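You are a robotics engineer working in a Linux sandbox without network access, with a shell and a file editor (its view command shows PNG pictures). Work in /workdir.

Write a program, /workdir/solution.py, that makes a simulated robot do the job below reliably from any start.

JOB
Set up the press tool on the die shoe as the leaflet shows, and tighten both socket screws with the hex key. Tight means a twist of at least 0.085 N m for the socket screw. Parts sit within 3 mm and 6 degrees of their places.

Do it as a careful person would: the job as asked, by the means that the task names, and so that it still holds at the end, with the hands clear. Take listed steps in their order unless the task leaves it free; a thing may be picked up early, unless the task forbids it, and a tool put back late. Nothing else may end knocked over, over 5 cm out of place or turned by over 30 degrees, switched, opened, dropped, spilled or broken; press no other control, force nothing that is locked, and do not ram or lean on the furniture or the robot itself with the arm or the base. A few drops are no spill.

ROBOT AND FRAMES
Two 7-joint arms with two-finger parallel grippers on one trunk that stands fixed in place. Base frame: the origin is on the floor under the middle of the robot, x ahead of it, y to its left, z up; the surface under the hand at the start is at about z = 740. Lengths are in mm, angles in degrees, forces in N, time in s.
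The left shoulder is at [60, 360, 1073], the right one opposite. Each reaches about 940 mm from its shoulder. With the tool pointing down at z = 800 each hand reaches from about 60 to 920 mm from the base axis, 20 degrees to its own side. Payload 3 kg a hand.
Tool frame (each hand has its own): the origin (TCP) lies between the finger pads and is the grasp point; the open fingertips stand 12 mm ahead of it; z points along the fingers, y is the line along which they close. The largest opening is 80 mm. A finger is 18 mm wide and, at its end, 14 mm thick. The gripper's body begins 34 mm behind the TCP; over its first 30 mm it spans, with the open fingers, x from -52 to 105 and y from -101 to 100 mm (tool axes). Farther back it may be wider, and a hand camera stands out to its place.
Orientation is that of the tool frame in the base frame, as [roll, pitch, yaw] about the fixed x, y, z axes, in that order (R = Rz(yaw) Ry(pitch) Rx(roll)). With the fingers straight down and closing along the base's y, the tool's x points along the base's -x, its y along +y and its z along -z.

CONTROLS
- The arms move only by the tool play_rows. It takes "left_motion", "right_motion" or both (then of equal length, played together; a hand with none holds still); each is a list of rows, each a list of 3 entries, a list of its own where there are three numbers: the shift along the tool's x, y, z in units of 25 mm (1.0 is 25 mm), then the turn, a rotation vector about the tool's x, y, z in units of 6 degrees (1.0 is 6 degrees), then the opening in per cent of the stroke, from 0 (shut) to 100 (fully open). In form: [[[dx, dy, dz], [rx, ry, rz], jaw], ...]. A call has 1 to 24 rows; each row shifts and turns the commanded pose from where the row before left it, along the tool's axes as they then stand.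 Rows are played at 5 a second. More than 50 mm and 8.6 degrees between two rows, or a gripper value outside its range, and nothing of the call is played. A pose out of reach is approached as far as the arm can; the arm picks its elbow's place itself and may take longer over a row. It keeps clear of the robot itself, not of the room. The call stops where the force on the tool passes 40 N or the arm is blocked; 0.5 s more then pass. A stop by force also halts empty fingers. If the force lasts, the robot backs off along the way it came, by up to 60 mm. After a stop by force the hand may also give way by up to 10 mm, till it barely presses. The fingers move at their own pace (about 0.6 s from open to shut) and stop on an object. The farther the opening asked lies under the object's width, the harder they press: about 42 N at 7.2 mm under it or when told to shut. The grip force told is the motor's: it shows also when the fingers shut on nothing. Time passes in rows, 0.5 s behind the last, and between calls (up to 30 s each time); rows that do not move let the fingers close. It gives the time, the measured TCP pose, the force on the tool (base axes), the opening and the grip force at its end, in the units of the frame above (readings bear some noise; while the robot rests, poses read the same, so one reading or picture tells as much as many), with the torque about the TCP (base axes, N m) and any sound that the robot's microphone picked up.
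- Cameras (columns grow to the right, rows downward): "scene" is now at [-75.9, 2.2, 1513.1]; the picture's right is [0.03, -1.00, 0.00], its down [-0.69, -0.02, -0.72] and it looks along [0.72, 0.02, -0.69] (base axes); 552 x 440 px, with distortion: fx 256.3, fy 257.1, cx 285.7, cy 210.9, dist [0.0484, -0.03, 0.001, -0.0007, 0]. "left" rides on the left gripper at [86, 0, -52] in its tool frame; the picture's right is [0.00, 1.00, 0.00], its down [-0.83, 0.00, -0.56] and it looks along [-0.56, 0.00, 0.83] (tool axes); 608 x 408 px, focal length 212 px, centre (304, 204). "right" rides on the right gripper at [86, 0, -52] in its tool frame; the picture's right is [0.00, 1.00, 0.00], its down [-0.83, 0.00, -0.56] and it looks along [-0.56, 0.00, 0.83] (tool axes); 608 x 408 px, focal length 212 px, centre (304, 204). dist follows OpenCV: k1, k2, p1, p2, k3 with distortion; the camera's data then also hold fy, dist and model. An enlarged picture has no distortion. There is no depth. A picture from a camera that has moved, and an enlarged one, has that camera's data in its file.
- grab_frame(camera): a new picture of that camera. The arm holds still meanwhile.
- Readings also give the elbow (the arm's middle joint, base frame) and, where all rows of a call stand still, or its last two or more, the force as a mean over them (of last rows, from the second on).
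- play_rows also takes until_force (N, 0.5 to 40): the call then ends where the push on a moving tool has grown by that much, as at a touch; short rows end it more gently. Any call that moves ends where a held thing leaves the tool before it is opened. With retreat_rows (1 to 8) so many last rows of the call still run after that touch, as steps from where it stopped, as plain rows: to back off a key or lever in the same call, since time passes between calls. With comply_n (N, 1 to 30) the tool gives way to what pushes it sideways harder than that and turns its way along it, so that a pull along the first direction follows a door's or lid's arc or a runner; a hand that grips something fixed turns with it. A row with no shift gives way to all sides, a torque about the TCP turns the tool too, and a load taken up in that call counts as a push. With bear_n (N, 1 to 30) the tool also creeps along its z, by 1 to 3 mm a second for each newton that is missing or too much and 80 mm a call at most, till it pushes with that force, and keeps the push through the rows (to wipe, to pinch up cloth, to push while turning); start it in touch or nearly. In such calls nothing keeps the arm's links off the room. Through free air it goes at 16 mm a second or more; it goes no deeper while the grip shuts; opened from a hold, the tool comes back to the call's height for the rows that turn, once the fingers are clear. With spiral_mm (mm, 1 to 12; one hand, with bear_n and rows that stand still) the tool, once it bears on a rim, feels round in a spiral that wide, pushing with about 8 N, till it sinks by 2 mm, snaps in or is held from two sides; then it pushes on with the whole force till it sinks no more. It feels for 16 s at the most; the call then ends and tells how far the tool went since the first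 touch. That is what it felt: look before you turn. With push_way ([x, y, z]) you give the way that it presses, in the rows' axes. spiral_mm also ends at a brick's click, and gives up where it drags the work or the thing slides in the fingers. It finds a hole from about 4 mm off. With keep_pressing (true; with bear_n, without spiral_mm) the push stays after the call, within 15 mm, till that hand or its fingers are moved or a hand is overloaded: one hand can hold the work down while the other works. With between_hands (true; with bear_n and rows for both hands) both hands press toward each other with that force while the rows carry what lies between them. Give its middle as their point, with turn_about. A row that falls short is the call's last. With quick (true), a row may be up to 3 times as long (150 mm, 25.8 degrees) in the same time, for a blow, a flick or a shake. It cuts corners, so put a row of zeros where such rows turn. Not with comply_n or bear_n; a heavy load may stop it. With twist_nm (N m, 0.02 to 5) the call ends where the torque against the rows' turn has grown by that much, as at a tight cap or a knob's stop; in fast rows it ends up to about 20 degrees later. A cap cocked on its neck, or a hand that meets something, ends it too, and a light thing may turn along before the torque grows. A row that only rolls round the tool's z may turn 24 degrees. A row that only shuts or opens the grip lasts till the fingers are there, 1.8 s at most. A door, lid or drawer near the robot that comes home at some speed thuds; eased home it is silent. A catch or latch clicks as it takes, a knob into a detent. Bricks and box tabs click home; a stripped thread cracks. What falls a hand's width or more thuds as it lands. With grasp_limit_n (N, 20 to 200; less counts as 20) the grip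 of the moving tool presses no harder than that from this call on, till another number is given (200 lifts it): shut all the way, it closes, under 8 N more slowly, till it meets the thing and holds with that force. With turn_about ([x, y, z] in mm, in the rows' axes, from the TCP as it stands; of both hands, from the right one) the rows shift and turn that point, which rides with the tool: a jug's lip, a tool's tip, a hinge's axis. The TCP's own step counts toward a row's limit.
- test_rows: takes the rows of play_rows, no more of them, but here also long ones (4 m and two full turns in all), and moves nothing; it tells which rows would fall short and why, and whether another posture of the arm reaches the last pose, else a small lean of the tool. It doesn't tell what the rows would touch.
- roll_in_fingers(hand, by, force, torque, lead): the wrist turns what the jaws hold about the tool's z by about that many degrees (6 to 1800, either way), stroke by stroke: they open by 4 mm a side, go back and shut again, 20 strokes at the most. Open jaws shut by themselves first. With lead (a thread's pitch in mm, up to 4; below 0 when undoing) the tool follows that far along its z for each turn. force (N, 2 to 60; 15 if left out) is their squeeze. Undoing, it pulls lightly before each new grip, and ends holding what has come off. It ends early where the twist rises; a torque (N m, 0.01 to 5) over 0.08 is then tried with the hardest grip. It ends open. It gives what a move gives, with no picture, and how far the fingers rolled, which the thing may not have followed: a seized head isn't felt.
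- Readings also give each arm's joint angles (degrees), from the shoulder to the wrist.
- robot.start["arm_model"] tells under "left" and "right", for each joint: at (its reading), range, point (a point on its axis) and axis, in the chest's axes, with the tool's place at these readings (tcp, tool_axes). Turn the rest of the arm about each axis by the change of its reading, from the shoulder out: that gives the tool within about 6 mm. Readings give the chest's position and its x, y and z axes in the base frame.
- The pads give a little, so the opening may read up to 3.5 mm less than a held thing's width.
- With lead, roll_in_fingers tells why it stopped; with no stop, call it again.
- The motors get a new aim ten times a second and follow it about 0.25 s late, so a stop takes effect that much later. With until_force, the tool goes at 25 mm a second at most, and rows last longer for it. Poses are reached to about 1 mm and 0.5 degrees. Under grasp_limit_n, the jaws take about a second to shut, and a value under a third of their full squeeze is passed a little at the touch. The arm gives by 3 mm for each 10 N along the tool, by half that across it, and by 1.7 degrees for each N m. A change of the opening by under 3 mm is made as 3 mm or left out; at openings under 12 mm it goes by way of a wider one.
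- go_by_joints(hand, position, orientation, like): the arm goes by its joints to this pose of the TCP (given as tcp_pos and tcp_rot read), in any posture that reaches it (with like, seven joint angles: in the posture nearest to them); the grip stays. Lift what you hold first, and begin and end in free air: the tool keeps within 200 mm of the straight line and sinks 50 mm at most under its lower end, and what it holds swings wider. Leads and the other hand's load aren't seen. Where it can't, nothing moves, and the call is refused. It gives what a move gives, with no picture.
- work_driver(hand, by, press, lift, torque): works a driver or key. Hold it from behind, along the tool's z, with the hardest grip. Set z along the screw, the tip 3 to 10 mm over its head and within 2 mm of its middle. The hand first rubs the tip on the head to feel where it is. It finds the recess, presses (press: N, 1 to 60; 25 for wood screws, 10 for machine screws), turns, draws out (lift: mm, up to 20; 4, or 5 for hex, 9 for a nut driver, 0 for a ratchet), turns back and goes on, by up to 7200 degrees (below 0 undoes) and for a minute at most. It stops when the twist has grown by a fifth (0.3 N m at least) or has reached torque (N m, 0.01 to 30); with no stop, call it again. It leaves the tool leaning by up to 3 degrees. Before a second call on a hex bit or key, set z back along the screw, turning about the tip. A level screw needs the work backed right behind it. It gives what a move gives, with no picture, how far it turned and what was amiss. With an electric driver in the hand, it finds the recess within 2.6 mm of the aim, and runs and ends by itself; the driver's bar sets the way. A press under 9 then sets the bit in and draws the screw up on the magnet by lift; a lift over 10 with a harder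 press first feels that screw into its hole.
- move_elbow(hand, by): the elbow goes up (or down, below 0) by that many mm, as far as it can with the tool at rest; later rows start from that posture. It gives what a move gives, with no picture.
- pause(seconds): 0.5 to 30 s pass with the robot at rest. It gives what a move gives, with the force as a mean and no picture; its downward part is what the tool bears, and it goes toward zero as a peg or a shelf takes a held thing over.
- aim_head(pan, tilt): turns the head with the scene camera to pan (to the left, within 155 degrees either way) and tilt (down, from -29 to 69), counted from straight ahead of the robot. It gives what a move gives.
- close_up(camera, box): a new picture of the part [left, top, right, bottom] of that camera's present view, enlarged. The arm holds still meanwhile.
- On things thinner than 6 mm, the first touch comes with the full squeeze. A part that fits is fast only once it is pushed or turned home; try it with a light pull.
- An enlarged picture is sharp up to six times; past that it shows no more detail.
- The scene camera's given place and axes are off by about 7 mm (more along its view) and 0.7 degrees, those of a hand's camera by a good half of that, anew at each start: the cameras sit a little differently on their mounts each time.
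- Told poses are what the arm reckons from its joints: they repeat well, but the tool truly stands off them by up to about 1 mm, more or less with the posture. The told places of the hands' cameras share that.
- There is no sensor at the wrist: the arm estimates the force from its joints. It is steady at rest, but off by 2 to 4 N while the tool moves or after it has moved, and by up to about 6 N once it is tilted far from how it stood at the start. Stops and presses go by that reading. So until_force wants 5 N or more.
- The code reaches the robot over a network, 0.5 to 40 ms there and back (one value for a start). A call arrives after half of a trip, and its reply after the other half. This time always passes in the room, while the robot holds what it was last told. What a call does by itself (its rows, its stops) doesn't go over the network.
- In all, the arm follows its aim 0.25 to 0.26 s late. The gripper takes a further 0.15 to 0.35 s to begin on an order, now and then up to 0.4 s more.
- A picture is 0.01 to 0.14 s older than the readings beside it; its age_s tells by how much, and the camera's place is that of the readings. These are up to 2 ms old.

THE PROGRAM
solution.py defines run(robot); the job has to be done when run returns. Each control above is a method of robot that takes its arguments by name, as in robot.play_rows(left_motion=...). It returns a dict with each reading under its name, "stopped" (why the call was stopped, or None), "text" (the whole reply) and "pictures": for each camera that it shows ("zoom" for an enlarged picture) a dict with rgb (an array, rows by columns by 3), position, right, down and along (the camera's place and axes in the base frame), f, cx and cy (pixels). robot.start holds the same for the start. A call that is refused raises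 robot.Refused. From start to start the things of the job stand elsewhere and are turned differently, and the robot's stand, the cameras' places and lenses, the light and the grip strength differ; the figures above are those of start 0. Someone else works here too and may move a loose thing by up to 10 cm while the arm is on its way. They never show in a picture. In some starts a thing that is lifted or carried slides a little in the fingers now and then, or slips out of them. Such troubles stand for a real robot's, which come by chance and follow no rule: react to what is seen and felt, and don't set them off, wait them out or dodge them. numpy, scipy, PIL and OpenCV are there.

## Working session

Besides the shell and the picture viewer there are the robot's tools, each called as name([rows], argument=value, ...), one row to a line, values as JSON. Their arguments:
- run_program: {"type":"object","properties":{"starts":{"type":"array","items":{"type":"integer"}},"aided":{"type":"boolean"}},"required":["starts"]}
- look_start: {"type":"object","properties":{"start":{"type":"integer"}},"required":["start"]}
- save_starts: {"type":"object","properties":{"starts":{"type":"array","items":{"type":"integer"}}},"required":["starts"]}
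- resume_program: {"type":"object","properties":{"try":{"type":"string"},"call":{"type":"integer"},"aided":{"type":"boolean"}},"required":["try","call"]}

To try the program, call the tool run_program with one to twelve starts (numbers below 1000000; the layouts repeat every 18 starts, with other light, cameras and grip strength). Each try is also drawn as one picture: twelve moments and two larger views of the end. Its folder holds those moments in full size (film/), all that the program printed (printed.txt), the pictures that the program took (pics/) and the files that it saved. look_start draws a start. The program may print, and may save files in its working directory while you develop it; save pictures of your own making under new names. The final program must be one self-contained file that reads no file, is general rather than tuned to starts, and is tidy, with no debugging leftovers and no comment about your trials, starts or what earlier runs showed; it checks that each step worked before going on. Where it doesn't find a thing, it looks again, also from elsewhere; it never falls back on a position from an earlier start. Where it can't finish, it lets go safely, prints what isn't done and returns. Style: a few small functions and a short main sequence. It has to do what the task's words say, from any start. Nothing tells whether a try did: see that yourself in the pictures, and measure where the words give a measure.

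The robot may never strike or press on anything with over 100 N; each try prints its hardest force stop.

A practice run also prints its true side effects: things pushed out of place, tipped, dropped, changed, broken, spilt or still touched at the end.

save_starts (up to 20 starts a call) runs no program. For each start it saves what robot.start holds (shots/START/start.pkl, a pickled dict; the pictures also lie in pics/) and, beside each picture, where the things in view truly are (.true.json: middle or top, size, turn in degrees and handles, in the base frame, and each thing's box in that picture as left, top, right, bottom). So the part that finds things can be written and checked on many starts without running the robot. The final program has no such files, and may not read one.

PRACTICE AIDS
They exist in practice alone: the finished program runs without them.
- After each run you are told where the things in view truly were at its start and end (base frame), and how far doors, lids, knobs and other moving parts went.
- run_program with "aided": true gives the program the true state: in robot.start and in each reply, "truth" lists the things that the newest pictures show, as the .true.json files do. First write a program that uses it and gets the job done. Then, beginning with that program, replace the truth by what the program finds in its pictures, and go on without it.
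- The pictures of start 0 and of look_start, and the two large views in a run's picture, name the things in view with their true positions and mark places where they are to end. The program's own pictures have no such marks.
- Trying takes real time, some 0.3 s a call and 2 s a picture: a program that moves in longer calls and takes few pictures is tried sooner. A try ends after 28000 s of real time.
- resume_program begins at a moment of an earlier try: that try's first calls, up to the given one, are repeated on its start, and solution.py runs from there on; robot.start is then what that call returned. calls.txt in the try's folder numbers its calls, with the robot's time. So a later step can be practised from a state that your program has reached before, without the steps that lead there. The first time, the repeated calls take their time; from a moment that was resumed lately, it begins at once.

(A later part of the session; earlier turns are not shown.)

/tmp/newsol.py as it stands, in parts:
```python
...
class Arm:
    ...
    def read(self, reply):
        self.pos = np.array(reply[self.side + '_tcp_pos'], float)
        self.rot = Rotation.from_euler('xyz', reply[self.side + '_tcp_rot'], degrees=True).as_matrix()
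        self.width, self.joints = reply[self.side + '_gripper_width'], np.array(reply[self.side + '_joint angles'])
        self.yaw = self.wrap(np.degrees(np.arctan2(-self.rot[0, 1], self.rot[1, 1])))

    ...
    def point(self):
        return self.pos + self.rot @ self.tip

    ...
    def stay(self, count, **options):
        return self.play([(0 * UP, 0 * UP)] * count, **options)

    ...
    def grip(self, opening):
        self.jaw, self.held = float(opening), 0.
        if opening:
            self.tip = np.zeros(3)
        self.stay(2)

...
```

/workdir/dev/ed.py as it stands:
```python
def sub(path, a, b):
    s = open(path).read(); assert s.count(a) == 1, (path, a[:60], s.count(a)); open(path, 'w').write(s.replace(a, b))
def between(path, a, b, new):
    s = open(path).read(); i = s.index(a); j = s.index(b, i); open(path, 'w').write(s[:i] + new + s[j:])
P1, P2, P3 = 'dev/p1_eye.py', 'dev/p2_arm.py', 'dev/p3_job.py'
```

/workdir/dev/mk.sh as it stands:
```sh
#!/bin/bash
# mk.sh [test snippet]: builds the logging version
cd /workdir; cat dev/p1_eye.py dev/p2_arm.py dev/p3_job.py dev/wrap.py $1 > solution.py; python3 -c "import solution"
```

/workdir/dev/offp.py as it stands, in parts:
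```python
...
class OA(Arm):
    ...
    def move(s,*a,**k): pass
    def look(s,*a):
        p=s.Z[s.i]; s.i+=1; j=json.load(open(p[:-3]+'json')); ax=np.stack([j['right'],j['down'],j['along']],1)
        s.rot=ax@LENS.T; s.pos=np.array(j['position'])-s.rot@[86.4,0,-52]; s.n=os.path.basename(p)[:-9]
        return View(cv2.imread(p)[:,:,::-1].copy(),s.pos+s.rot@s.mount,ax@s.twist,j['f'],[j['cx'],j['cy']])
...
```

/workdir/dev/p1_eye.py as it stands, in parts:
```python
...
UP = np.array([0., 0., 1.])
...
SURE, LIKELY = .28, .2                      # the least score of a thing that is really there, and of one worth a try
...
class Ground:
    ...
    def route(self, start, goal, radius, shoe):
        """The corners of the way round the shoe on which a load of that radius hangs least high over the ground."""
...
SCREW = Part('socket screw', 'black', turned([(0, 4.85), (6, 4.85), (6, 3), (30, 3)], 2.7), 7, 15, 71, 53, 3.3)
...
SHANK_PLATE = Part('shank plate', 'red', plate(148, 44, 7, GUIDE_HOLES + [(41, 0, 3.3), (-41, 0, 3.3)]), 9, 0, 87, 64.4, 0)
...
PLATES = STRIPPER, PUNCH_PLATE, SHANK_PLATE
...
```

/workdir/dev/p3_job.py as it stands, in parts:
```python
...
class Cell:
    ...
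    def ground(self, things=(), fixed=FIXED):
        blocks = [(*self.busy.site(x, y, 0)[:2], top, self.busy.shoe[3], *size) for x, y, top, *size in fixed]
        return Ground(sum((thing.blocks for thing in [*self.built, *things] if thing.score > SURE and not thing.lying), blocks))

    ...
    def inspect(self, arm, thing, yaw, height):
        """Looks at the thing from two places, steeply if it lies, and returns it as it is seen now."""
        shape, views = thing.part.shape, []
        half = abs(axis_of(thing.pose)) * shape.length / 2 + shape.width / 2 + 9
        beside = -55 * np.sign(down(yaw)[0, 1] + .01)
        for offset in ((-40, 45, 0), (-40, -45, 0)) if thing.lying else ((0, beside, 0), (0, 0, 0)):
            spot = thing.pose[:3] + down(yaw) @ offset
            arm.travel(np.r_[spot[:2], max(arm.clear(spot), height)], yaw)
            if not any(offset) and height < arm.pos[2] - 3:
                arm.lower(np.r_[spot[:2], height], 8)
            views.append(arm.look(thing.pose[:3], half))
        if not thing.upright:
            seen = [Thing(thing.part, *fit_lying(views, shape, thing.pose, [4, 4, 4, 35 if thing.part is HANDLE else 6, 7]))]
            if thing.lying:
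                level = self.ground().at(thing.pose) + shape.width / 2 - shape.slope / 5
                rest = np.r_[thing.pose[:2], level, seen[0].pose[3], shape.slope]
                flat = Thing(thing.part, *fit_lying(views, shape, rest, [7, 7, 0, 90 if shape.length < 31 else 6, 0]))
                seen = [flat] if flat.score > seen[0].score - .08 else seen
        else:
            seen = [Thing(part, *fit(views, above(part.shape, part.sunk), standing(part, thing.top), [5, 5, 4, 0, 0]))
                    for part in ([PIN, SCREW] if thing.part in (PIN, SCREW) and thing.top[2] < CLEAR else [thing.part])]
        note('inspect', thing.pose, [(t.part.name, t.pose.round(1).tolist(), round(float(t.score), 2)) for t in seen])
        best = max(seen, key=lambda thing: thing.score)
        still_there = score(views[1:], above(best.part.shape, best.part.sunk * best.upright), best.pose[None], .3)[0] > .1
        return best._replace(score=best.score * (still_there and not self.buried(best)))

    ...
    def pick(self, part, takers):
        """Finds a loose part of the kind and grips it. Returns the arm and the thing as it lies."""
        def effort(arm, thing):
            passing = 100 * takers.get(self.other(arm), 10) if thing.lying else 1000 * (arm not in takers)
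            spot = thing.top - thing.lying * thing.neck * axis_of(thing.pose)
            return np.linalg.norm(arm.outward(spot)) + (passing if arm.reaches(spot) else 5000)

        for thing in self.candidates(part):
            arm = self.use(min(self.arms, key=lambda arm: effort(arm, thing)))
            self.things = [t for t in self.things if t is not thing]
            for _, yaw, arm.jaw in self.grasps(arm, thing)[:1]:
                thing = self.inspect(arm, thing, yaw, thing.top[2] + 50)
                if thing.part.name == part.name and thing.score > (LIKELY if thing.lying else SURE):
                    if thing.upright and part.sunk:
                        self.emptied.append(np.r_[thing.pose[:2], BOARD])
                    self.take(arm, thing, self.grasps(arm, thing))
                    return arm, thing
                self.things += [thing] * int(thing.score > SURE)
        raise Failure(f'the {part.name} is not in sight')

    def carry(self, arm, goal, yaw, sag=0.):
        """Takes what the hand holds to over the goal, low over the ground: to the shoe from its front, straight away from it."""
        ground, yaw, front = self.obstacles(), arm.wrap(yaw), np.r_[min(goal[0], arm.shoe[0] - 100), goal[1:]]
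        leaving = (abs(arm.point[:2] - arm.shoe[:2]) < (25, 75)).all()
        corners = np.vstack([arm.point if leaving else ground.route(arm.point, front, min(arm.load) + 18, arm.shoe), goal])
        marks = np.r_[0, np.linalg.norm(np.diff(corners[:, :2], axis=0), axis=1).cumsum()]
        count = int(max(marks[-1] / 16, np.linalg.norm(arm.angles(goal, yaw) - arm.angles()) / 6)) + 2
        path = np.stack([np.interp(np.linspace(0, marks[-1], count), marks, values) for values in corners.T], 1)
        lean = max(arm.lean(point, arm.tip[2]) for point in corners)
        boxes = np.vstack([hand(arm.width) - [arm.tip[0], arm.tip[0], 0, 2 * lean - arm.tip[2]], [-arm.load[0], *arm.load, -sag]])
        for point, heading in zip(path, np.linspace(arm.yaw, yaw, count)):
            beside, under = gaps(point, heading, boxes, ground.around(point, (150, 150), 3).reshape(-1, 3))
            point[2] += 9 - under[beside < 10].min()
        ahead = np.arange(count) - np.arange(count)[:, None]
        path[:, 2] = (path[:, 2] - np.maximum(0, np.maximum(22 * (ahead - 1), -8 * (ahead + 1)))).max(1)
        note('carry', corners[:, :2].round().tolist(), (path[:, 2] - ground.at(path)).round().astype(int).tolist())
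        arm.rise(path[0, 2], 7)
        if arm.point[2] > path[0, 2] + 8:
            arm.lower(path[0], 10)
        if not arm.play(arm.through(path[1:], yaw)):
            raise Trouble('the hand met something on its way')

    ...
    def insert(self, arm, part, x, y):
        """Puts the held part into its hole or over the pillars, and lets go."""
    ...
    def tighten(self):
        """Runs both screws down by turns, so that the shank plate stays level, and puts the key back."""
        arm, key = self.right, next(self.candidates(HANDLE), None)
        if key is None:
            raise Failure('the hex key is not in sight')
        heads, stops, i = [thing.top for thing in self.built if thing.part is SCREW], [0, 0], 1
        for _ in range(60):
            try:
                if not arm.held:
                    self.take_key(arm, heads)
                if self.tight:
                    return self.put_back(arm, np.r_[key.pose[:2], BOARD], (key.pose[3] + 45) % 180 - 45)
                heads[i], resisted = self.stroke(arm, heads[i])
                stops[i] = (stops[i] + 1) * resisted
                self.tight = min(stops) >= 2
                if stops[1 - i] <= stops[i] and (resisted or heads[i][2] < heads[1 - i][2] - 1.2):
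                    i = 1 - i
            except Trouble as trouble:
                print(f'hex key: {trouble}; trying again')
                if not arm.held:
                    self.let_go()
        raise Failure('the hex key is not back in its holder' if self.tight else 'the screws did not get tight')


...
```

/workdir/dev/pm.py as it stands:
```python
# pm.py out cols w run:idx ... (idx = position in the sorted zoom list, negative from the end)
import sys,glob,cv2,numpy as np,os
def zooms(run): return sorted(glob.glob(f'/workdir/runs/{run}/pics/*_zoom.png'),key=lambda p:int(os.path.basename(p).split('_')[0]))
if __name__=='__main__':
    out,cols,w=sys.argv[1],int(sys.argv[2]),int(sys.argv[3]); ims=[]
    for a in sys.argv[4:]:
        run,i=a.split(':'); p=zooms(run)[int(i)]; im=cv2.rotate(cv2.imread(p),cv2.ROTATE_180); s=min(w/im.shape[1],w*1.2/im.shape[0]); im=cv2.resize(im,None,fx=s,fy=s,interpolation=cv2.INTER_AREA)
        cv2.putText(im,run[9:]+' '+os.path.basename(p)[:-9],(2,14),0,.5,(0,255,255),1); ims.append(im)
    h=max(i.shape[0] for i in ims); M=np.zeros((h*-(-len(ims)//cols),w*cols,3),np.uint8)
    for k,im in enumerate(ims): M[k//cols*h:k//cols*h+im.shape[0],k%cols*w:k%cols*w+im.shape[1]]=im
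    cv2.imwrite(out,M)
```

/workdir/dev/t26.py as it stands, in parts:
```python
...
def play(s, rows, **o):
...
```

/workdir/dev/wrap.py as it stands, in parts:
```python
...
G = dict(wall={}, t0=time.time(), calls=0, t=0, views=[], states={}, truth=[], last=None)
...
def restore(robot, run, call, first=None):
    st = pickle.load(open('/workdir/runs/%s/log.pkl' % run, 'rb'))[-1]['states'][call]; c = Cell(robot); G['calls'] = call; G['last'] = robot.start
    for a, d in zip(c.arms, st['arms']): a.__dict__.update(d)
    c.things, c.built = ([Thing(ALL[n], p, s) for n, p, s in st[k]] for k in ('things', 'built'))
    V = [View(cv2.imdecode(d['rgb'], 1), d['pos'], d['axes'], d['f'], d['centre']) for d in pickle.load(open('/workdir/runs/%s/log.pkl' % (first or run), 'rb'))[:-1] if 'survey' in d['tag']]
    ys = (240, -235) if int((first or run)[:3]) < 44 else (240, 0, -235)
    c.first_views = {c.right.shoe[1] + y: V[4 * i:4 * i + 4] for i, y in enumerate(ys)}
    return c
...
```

```bash
cd /workdir && cat > /tmp/e.py <<'EOF'
import sys; sys.path.insert(0,'dev')
from ed import *
sub(P3, '''        """Takes what the hand holds to over the goal, low over the ground: to the shoe from its front, straight away from it."""
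''', '''        """Takes what the hand holds to over the goal, low over the ground. The way to the shoe leads by the open bench."""
''')
sub(P3, '''        leaving = (abs(arm.point[:2] - arm.shoe[:2]) < (25, 75)).all()
        corners = np.vstack([arm.point if leaving else ground.route(arm.point, front, min(arm.load) + 18, arm.shoe), goal])
''', '''        if (abs(arm.point[:2] - arm.shoe[:2]) < (25, 75)).all():    # the way from the shoe keeps off the bench's edge
            corners = np.vstack([arm.point, np.r_[min(arm.point[0], goal[0]), (arm.point + 3 * goal)[1:] / 4], goal])
        else:
            corners = np.vstack([ground.route(arm.point, front, min(arm.load) + 18, arm.shoe), goal])
''')
sub(P3, '''            if not thing.upright:
                self.mirages += [thing] * thing.lying
''', '''            if thing.lying or thing.part in PLATES:
                self.mirages += [thing] * thing.lying
''')
sub(P3, "thing.score > (LIKELY if thing.lying else SURE):", "thing.score > (LIKELY if thing.lying or part is SHANK_PLATE else SURE):")
sub(P3, "if thing.part is SCREW], [0, 0], 1", "if thing.part is SCREW], 0, 1")
sub(P3, '''                stops[i] = (stops[i] + 1) * resisted
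                self.tight = min(stops) >= 2
                if stops[1 - i] <= stops[i] and (resisted or heads[i][2] < heads[1 - i][2] - 1.2):
''', '''                stops = (stops + 1) * resisted
                self.tight = stops >= 4    # each screw has resisted twice in a row
                if resisted or heads[i][2] < heads[1 - i][2] - 1.2:
''')
EOF
python3 /tmp/e.py && cat > dev/t27.py <<'EOF'
def show(tag):
    r = G['last']; print(tag, r['left_tcp_pos'], r['left_tcp_rot'], 'F', r['left_contact_force'], 'w', r['left_gripper_width'], r['left_grip_force'], str(r.get('stopped'))[:90])
def job(robot):
    c = restore(robot, '060_start600', 310); a = c.left; a.read(robot.start); a.jaw = 58.; show('start')
    a.look(a.pos, np.array([45, 30, 25]))
    if DZ: a.play([(DZ * UP, 0 * UP)] + [(0 * UP, 0 * UP)]); show('moved')
    for jaw in JAWS:
        a.jaw = jaw; a.stay(2, **OPT); show('jaw%d' % jaw); a.look(a.pos, np.array([45, 30, 25]))
DZ, JAWS, OPT = 0, [0.], {}
EOF
dev/mk.sh dev/t27.py
```

```text
(no output)
```

resume_program(try="060_start600", call=320, aided=true)

```text
start 600: the program ran to its end; ended at 555 s after 3 calls; force stops 0; side effects: pt stripper is still touched; picture: runs/061_start600/film.png
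truly, at the start (base frame, mm): large die button middle [589.0, -265.0, 778.0], turned -166.0 degrees; large punch middle [661.0, -258.0, 771.0], turned -90.0 degrees; small die button middle [782.0, -163.0, 778.0], turned -42.0 degrees; small punch middle [661.0, -148.0, 771.0], turned -90.0 degrees; small die button middle [620.0, -214.0, 778.0], turned -34.0 degrees; small punch middle [661.0, -203.0, 771.0], turned -90.0 degrees; guide pillar middle [817.0, -203.0, 800.0], turned -90.0 degrees; gauge pin middle [583.0, -313.0, 764.0], turned -90.0 degrees; die spring middle [731.0, -222.0, 781.0], turned 96.0 degrees; guide pillar middle [817.0, -258.0, 800.0], turned -90.0 degrees; gauge pin middle [661.0, -313.0, 764.0], turned -90.0 degrees; die spring middle [587.0, -157.0, 781.0], turned -75.0 degrees; stripper plate middle [703.0, 260.0, 764.0], turned -90.0 degrees; punch plate middle [618.0, 260.0, 767.0], turned -90.0 degrees; shank plate middle [788.0, 260.0, 778.0], turned -90.0 degrees; socket screw middle [739.0, -258.0, 766.0], turned -90.0 degrees
truly, at the end (base frame, mm): large die button middle [738.0, 20.0, 766.0], turned -165.0 degrees; large punch middle [661.0, -258.0, 771.0], turned -90.0 degrees; small die button middle [738.0, 46.0, 766.0], turned -45.0 degrees; small punch middle [661.0, -148.0, 771.0], turned -90.0 degrees; small die button middle [738.0, -6.0, 766.0], turned -44.0 degrees; small punch middle [661.0, -203.0, 771.0], turned -90.0 degrees; guide pillar middle [738.0, 78.0, 800.0], turned -90.0 degrees; die spring middle [731.0, -222.0, 781.0], turned 96.0 degrees; guide pillar middle [738.0, -38.0, 800.0], turned -90.0 degrees; gauge pin middle [778.0, -25.0, 773.0], turned -179.0 degrees; die spring middle [587.0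, -157.0, 781.0], turned -75.0 degrees; stripper plate middle [703.0, 260.0, 765.0], turned -90.0 degrees; punch plate middle [618.0, 260.0, 767.0], turned -90.0 degrees; shank plate middle [788.0, 260.0, 778.0], turned -90.0 degrees; socket screw middle [739.0, -258.0, 766.0], turned -90.0 degrees; socket screw middle [739.0, -313.0, 766.0], turned -90.0 degrees
start [702.9, 265.9, 772.4] [180.0, 0.0, 89.3] F [0.3, -0.8, 2.8] w 57.1 0.0 None
jaw0 [702.9, 265.9, 772.6] [180.0, 0.0, 89.3] F [-0.2, -0.6, 2.9] w 43.9 23.9 None
END 313 555.2 {'close_up': 0, 'play_rows': 1} 355
```

```bash
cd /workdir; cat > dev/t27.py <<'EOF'
def job(robot):
    c = restore(robot, '060_start600', 310); a = c.left; a.read(robot.start); a.jaw = 58.; p = a.pos.copy()
    for dz in 0, 0, 4, 3, 2, 1, 0, -.5, -1, -1.5, -2, -2.5, -3:
        out = '%.1f:' % dz
        for k in range(3):
            if G['calls'] > 310: a.grip(58); a.move(p - dz * UP + [(0, 1, -1)[k], 0, 0], step=2)
            a.grip(0); r = G['last']; a.look(a.pos, np.array([45, 30, 25]))
            t = [t for t in G['truth'] if 'stripper' in t['name']][0]
            out += ' | Fz%.0f w%.1f g%.0f z%d t%d%s' % (r['left_contact_force'][2], a.width, r['left_grip_force'], t['centre'][2], t['tilt'], ' STOP' + r['stopped'][30:80] if r['stopped'] else '')
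            if a.width < 40: print(out); return
        print(out)
EOF
dev/mk.sh dev/t27.py; python3 dev/pm.py /tmp/m.png 2 700 061_start600:-2 061_start600:-1
```

```text
(no output)
```

resume_program(try="060_start600", call=320, aided=true)

```text
start 600: the program ran to its end; ended at 706 s after 154 calls; force stops 0; side effects: pt stripper is still touched; picture: runs/062_start600/film.png
truly, at the start (base frame, mm): large die button middle [589.0, -265.0, 778.0], turned -166.0 degrees; large punch middle [661.0, -258.0, 771.0], turned -90.0 degrees; small die button middle [782.0, -163.0, 778.0], turned -42.0 degrees; small punch middle [661.0, -148.0, 771.0], turned -90.0 degrees; small die button middle [620.0, -214.0, 778.0], turned -34.0 degrees; small punch middle [661.0, -203.0, 771.0], turned -90.0 degrees; guide pillar middle [817.0, -203.0, 800.0], turned -90.0 degrees; gauge pin middle [583.0, -313.0, 764.0], turned -90.0 degrees; die spring middle [731.0, -222.0, 781.0], turned 96.0 degrees; guide pillar middle [817.0, -258.0, 800.0], turned -90.0 degrees; gauge pin middle [661.0, -313.0, 764.0], turned -90.0 degrees; die spring middle [587.0, -157.0, 781.0], turned -75.0 degrees; stripper plate middle [703.0, 260.0, 764.0], turned -90.0 degrees; punch plate middle [618.0, 260.0, 767.0], turned -90.0 degrees; shank plate middle [788.0, 260.0, 778.0], turned -90.0 degrees; socket screw middle [739.0, -258.0, 766.0], turned -90.0 degrees
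truly, at the end (base frame, mm): large die button middle [738.0, 20.0, 766.0], turned -165.0 degrees; large punch middle [661.0, -258.0, 771.0], turned -90.0 degrees; small die button middle [738.0, 46.0, 766.0], turned -45.0 degrees; small punch middle [661.0, -203.0, 771.0], turned -90.0 degrees; guide pillar middle [738.0, 78.0, 800.0], turned -90.0 degrees; gauge pin middle [778.0, 65.0, 773.0], turned -92.0 degrees; die spring middle [731.0, -222.0, 781.0], turned 96.0 degrees; guide pillar middle [738.0, -38.0, 800.0], turned -90.0 degrees; gauge pin middle [778.0, -25.0, 773.0], turned -179.0 degrees; die spring middle [587.0, -157.0, 781.0], turned -75.0 degrees; stripper plate middle [702.0, 261.0, 765.0], turned -91.0 degrees; punch plate middle [618.0, 260.0, 767.0], turned -90.0 degrees; shank plate middle [788.0, 260.0, 778.0], turned -90.0 degrees; socket screw middle [739.0, -258.0, 766.0], turned -90.0 degrees; wing nut middle [643.0, 495.0, 762.0], turned -90.0 degrees; three-pin cam middle [778.0, 496.0, 762.0], turned -90.0 degrees
0.0: | Fz3 w43.9 g24 z765 t0 | Fz2 w43.9 g24 z765 t0 | Fz2 w43.9 g24 z765 t0
0.0: | Fz2 w43.9 g24 z765 t0 | Fz2 w43.9 g24 z765 t0 | Fz2 w43.6 g23 z765 t0
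4.0: | Fz3 w43.6 g24 z765 t0 | Fz3 w43.6 g24 z765 t0 | Fz3 w43.6 g24 z765 t0
3.0: | Fz2 w43.9 g24 z765 t1 | Fz3 w43.9 g24 z765 t0 | Fz3 w43.9 g24 z765 t0
2.0: | Fz6 w43.9 g24 z765 t0 | Fz3 w43.9 g24 z765 t0 | Fz4 w43.9 g24 z765 t0
1.0: | Fz2 w43.9 g24 z765 t0 | Fz2 w43.9 g24 z765 t0 | Fz2 w43.9 g24 z765 t0
0.0: | Fz2 w43.9 g24 z765 t0 | Fz2 w43.9 g24 z765 t0 | Fz4 w43.6 g24 z765 t0
-0.5: | Fz1 w43.9 g24 z765 t0 | Fz2 w43.6 g24 z765 t0 | Fz1 w43.6 g24 z765 t0
-1.0: | Fz1 w43.6 g24 z765 t0 | Fz1 w43.6 g24 z765 t1 | Fz3 w43.6 g24 z765 t0
-1.5: | Fz2 w43.6 g24 z765 t0 | Fz1 w43.6 g24 z765 t0 | Fz1 w43.6 g23 z765 t0
-2.0: | Fz1 w43.6 g24 z765 t0 | Fz2 w43.6 g24 z765 t0 | Fz3 w43.6 g24 z765 t0
-2.5: | Fz3 w43.6 g24 z765 t0 | Fz2 w43.6 g24 z765 t0 | Fz2 w43.6 g24 z765 t0
-3.0: | Fz2 w43.6 g24 z765 t0 | Fz2 w43.6 g24 z765 t0 | Fz4 w43.6 g23 z765 t0
END 464 705.7 {'play_rows': 106, 'close_up': 15} 122
```

View /tmp/m.png

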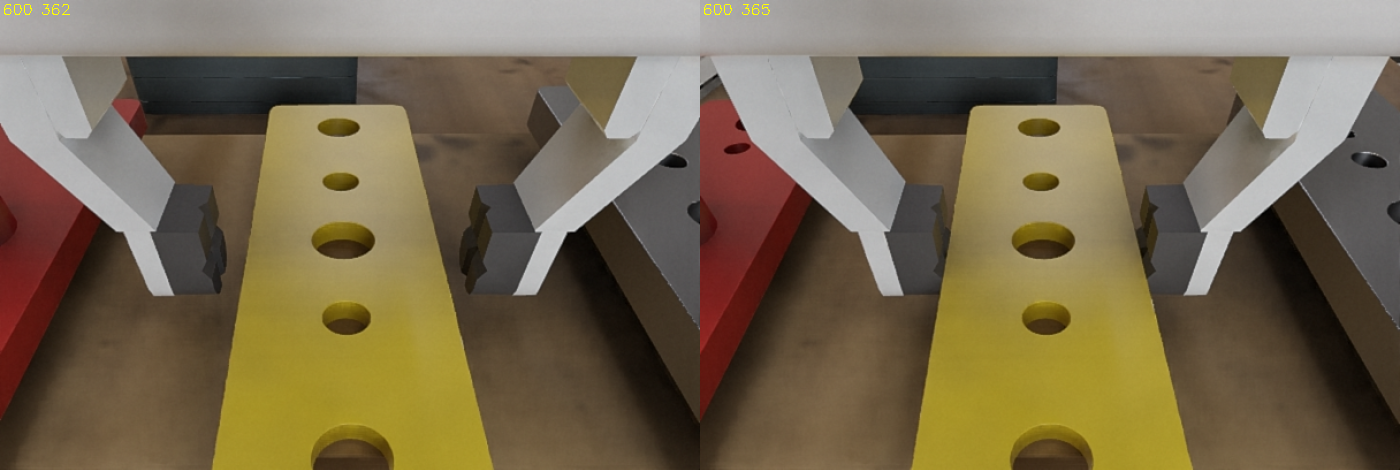

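```bash
cd /workdir; ls dev dev/bak; diff dev/bak/c14/p3_job.py dev/p3_job.py; diff dev/bak/c14/p2_arm.py dev/p2_arm.py; diff dev/bak/c14/p1_eye.py dev/p1_eye.py
```

```text
dev:
a1.py
bak
base.py
core.py
det.py
det2.py
ed.py
ev1.py
eye.py
final.py
h1.py
ld.py
lf.sh
lg.py
mk.sh
mont.py
obs.pkl
off.py
offp.py
ortho.py
p1_eye.py
p2_arm.py
p3_job.py
plot.py
pm.py
prof.py
sh.py
smoke.py
sv.py
t0.py
t1.py
t10.py
t11.py
t12.py
t13.py
t14.py
t15.py
t16.py
t17.py
t18.py
t19.py
t2.py
t20.py
t21.py
t22.py
t23.py
t24.py
t25.py
t26.py
t27.py
t3.py
t4.py
t5.py
t6.py
t7.py
t8.py
t9.py
vis.py
wrap.py

dev/bak:
c10
c11
c12
c13
c14
c6
c7
c8
c9
p1_eye.py
p2_arm.py
p3_job.py
275c275
<             if not thing.upright:
---
>             if thing.lying or thing.part in PLATES:
301c301
<                 if thing.part.name == part.name and thing.score > (LIKELY if thing.lying else SURE):
---
>                 if thing.part.name == part.name and thing.score > (LIKELY if thing.lying or part is SHANK_PLATE else SURE):
310c310
<         """Takes what the hand holds to over the goal: low over the ground, and by the open bench in front of the shoe."""
---
>         """Takes what the hand holds to over the goal, low over the ground. The way to the shoe leads by the open bench."""
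312c312,315
<         corners = np.vstack([ground.route(arm.point, front, min(arm.load) + 18, arm.shoe), goal])
---
>         if (abs(arm.point[:2] - arm.shoe[:2]) < (25, 75)).all():    # the way from the shoe keeps off the bench's edge
>             corners = np.vstack([arm.point, np.r_[min(arm.point[0], goal[0]), (arm.point + 3 * goal)[1:] / 4], goal])
>         else:
>             corners = np.vstack([ground.route(arm.point, front, min(arm.load) + 18, arm.shoe), goal])
556,557c559,562
<         """Lifts the key out of a socket. It binds while it is twisted, so it is eased back into its play first."""
<         for spin in -5, -3, 7, -10:
---
>         """Lifts the key out of a socket. It binds while it is twisted, so it is eased back into its play first.
>         If it still sticks, it is left standing there, to be taken anew."""
>         seat = arm.point
>         for spin in -5, -5, -6, 15, -7:
561a567,568
>             arm.lower(seat, 15, 3)
>         arm.held = 0.
585,586c592,593
<         if abs(arm.tip[0]) > 1:
<             arm.play(arm.rows(arm.point, arm.yaw - 61, 0, 9), bear_n=5, twist_nm=.3)
---
>         if abs(arm.tip[0]) > 1:    # it hangs askew: turn it about its tip till it drops in, then ease off and set it upright
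>             arm.play(arm.rows(arm.point, arm.yaw - 68, 0, 9), bear_n=5, twist_nm=.3)
588c595
<             arm.play(arm.rows(np.r_[head[:2], arm.point[2]], arm.yaw, 0, 1))
---
>             arm.play(arm.rows(np.r_[head[:2], arm.point[2]], arm.yaw + 7, 0, 1))
613c620
<         heads, stops, i = [thing.top for thing in self.built if thing.part is SCREW], [0, 0], 1
---
>         heads, stops, i = [thing.top for thing in self.built if thing.part is SCREW], 0, 1
621,623c628,630
<                 stops[i] = (stops[i] + 1) * resisted
<                 self.tight = min(stops) >= 2
<                 if stops[1 - i] <= stops[i] and (resisted or heads[i][2] < heads[1 - i][2] - 1.2):
---
>                 stops = (stops + 1) * resisted
>                 self.tight = stops >= 4    # each screw has resisted twice in a row
>                 if resisted or heads[i][2] < heads[1 - i][2] - 1.2:
```

```bash
cd /workdir; cp dev/bak/c14/solution.py solution.py; ls; nproc; d=$(ls -d */ | head -20); for r in $(find . -maxdepth 2 -type d -name '05[5-9]_*' | sort); do a=$(find $r -type f -printf '%TH:%TM\n' | sort | head -1); b=$(find $r -type f -printf '%TH:%TM\n' | sort | tail -1); echo $r $(stat -c %w $r | cut -c12-16) $a $b; done
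```

```text
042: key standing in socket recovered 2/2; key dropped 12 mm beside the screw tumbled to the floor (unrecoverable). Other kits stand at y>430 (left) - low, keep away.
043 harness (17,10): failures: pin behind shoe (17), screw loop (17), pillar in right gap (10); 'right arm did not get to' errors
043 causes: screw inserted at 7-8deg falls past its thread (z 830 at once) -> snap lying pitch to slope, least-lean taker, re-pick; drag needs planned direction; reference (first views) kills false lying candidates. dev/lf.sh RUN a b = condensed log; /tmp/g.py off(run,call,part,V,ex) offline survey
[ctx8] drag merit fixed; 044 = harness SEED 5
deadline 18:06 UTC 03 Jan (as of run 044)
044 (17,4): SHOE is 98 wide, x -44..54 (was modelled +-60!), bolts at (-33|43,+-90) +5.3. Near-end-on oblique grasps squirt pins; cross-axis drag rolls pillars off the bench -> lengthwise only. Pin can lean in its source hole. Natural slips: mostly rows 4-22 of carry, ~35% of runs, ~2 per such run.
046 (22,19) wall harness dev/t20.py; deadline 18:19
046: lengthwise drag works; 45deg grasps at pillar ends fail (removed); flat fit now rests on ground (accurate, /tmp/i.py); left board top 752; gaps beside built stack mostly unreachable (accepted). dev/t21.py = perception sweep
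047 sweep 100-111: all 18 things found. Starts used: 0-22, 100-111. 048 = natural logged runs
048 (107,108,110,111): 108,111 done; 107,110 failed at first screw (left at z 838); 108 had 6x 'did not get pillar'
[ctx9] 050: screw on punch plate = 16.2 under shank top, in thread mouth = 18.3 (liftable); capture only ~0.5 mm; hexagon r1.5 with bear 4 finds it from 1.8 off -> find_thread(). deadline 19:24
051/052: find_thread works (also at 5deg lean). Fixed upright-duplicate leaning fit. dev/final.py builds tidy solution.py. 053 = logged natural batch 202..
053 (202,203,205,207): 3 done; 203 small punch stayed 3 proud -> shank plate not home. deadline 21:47
dev
pics
runs
shots
solution.py
start0
2
./runs/055_start300 08:21 00:00 09:01
./runs/055_start301 08:21 00:00 08:52
./runs/055_start302 08:21 00:00 09:00
./runs/055_start303 08:20 00:00 08:56
./runs/055_start304 08:20 00:00 08:57
./runs/055_start305 08:21 00:00 10:16
./runs/055_start309 08:20 00:00 09:13
./runs/055_start312 08:20 00:00 08:56
./runs/055_start316 08:21 00:00 08:59
./runs/055_start317 08:21 00:00 08:54
./runs/056_start400 10:32 00:00 11:30
./runs/056_start401 10:33 00:00 11:26
./runs/056_start402 10:33 00:00 11:21
./runs/056_start403 10:32 00:00 10:56
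./runs/056_start404 10:32 00:00 11:22
./runs/056_start405 10:33 00:00 11:18
./runs/056_start408 10:32 00:00 11:18
./runs/056_start413 10:32 00:00 11:40
./runs/056_start414 10:32 00:00 11:16
./runs/056_start415 10:33 00:00 11:15
./runs/056_start416 10:33 00:00 11:20
./runs/056_start417 10:33 00:00 11:18
./runs/057_start500 11:43 00:00 12:18
./runs/057_start501 11:43 00:00 12:06
./runs/057_start502 11:43 00:00 12:05
./runs/057_start503 11:43 00:00 12:15
./runs/057_start504 11:43 00:00 12:17
./runs/057_start505 11:43 00:00 12:13
./runs/057_start506 11:43 00:00 12:17
./runs/057_start507 11:43 00:00 12:08
./runs/057_start508 11:43 00:00 12:07
./runs/057_start509 11:43 00:00 12:16
./runs/057_start510 11:43 00:00 12:25
./runs/057_start511 11:43 00:00 12:13
./runs/058_start305 12:46 00:00 13:07
./runs/058_start400 12:45 00:00 13:00
./runs/058_start401 12:46 00:00 13:05
./runs/058_start405 12:46 00:00 13:00
./runs/058_start413 12:46 00:00 13:02
./runs/058_start502 12:46 00:00 13:02
./runs/058_start503 12:46 00:00 13:03
./runs/058_start507 12:46 00:00 13:08
./runs/058_start510 12:46 00:00 13:03
./runs/058_start511 12:46 00:00 13:01
./runs/059_start600 13:11 00:00 13:48
./runs/059_start601 13:11 00:00 13:53
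./runs/059_start602 13:11 00:00 13:51
./runs/059_start603 13:11 00:00 13:54
./runs/059_start604 13:11 00:00 13:50
./runs/059_start605 13:11 00:00 13:48
./runs/059_start606 13:11 00:00 13:49
./runs/059_start607 13:11 00:00 14:17
./runs/059_start608 13:11 00:00 13:55
./runs/059_start609 13:11 00:00 13:54
./runs/059_start610 13:11 00:00 13:50
./runs/059_start611 13:11 00:00 13:55
```

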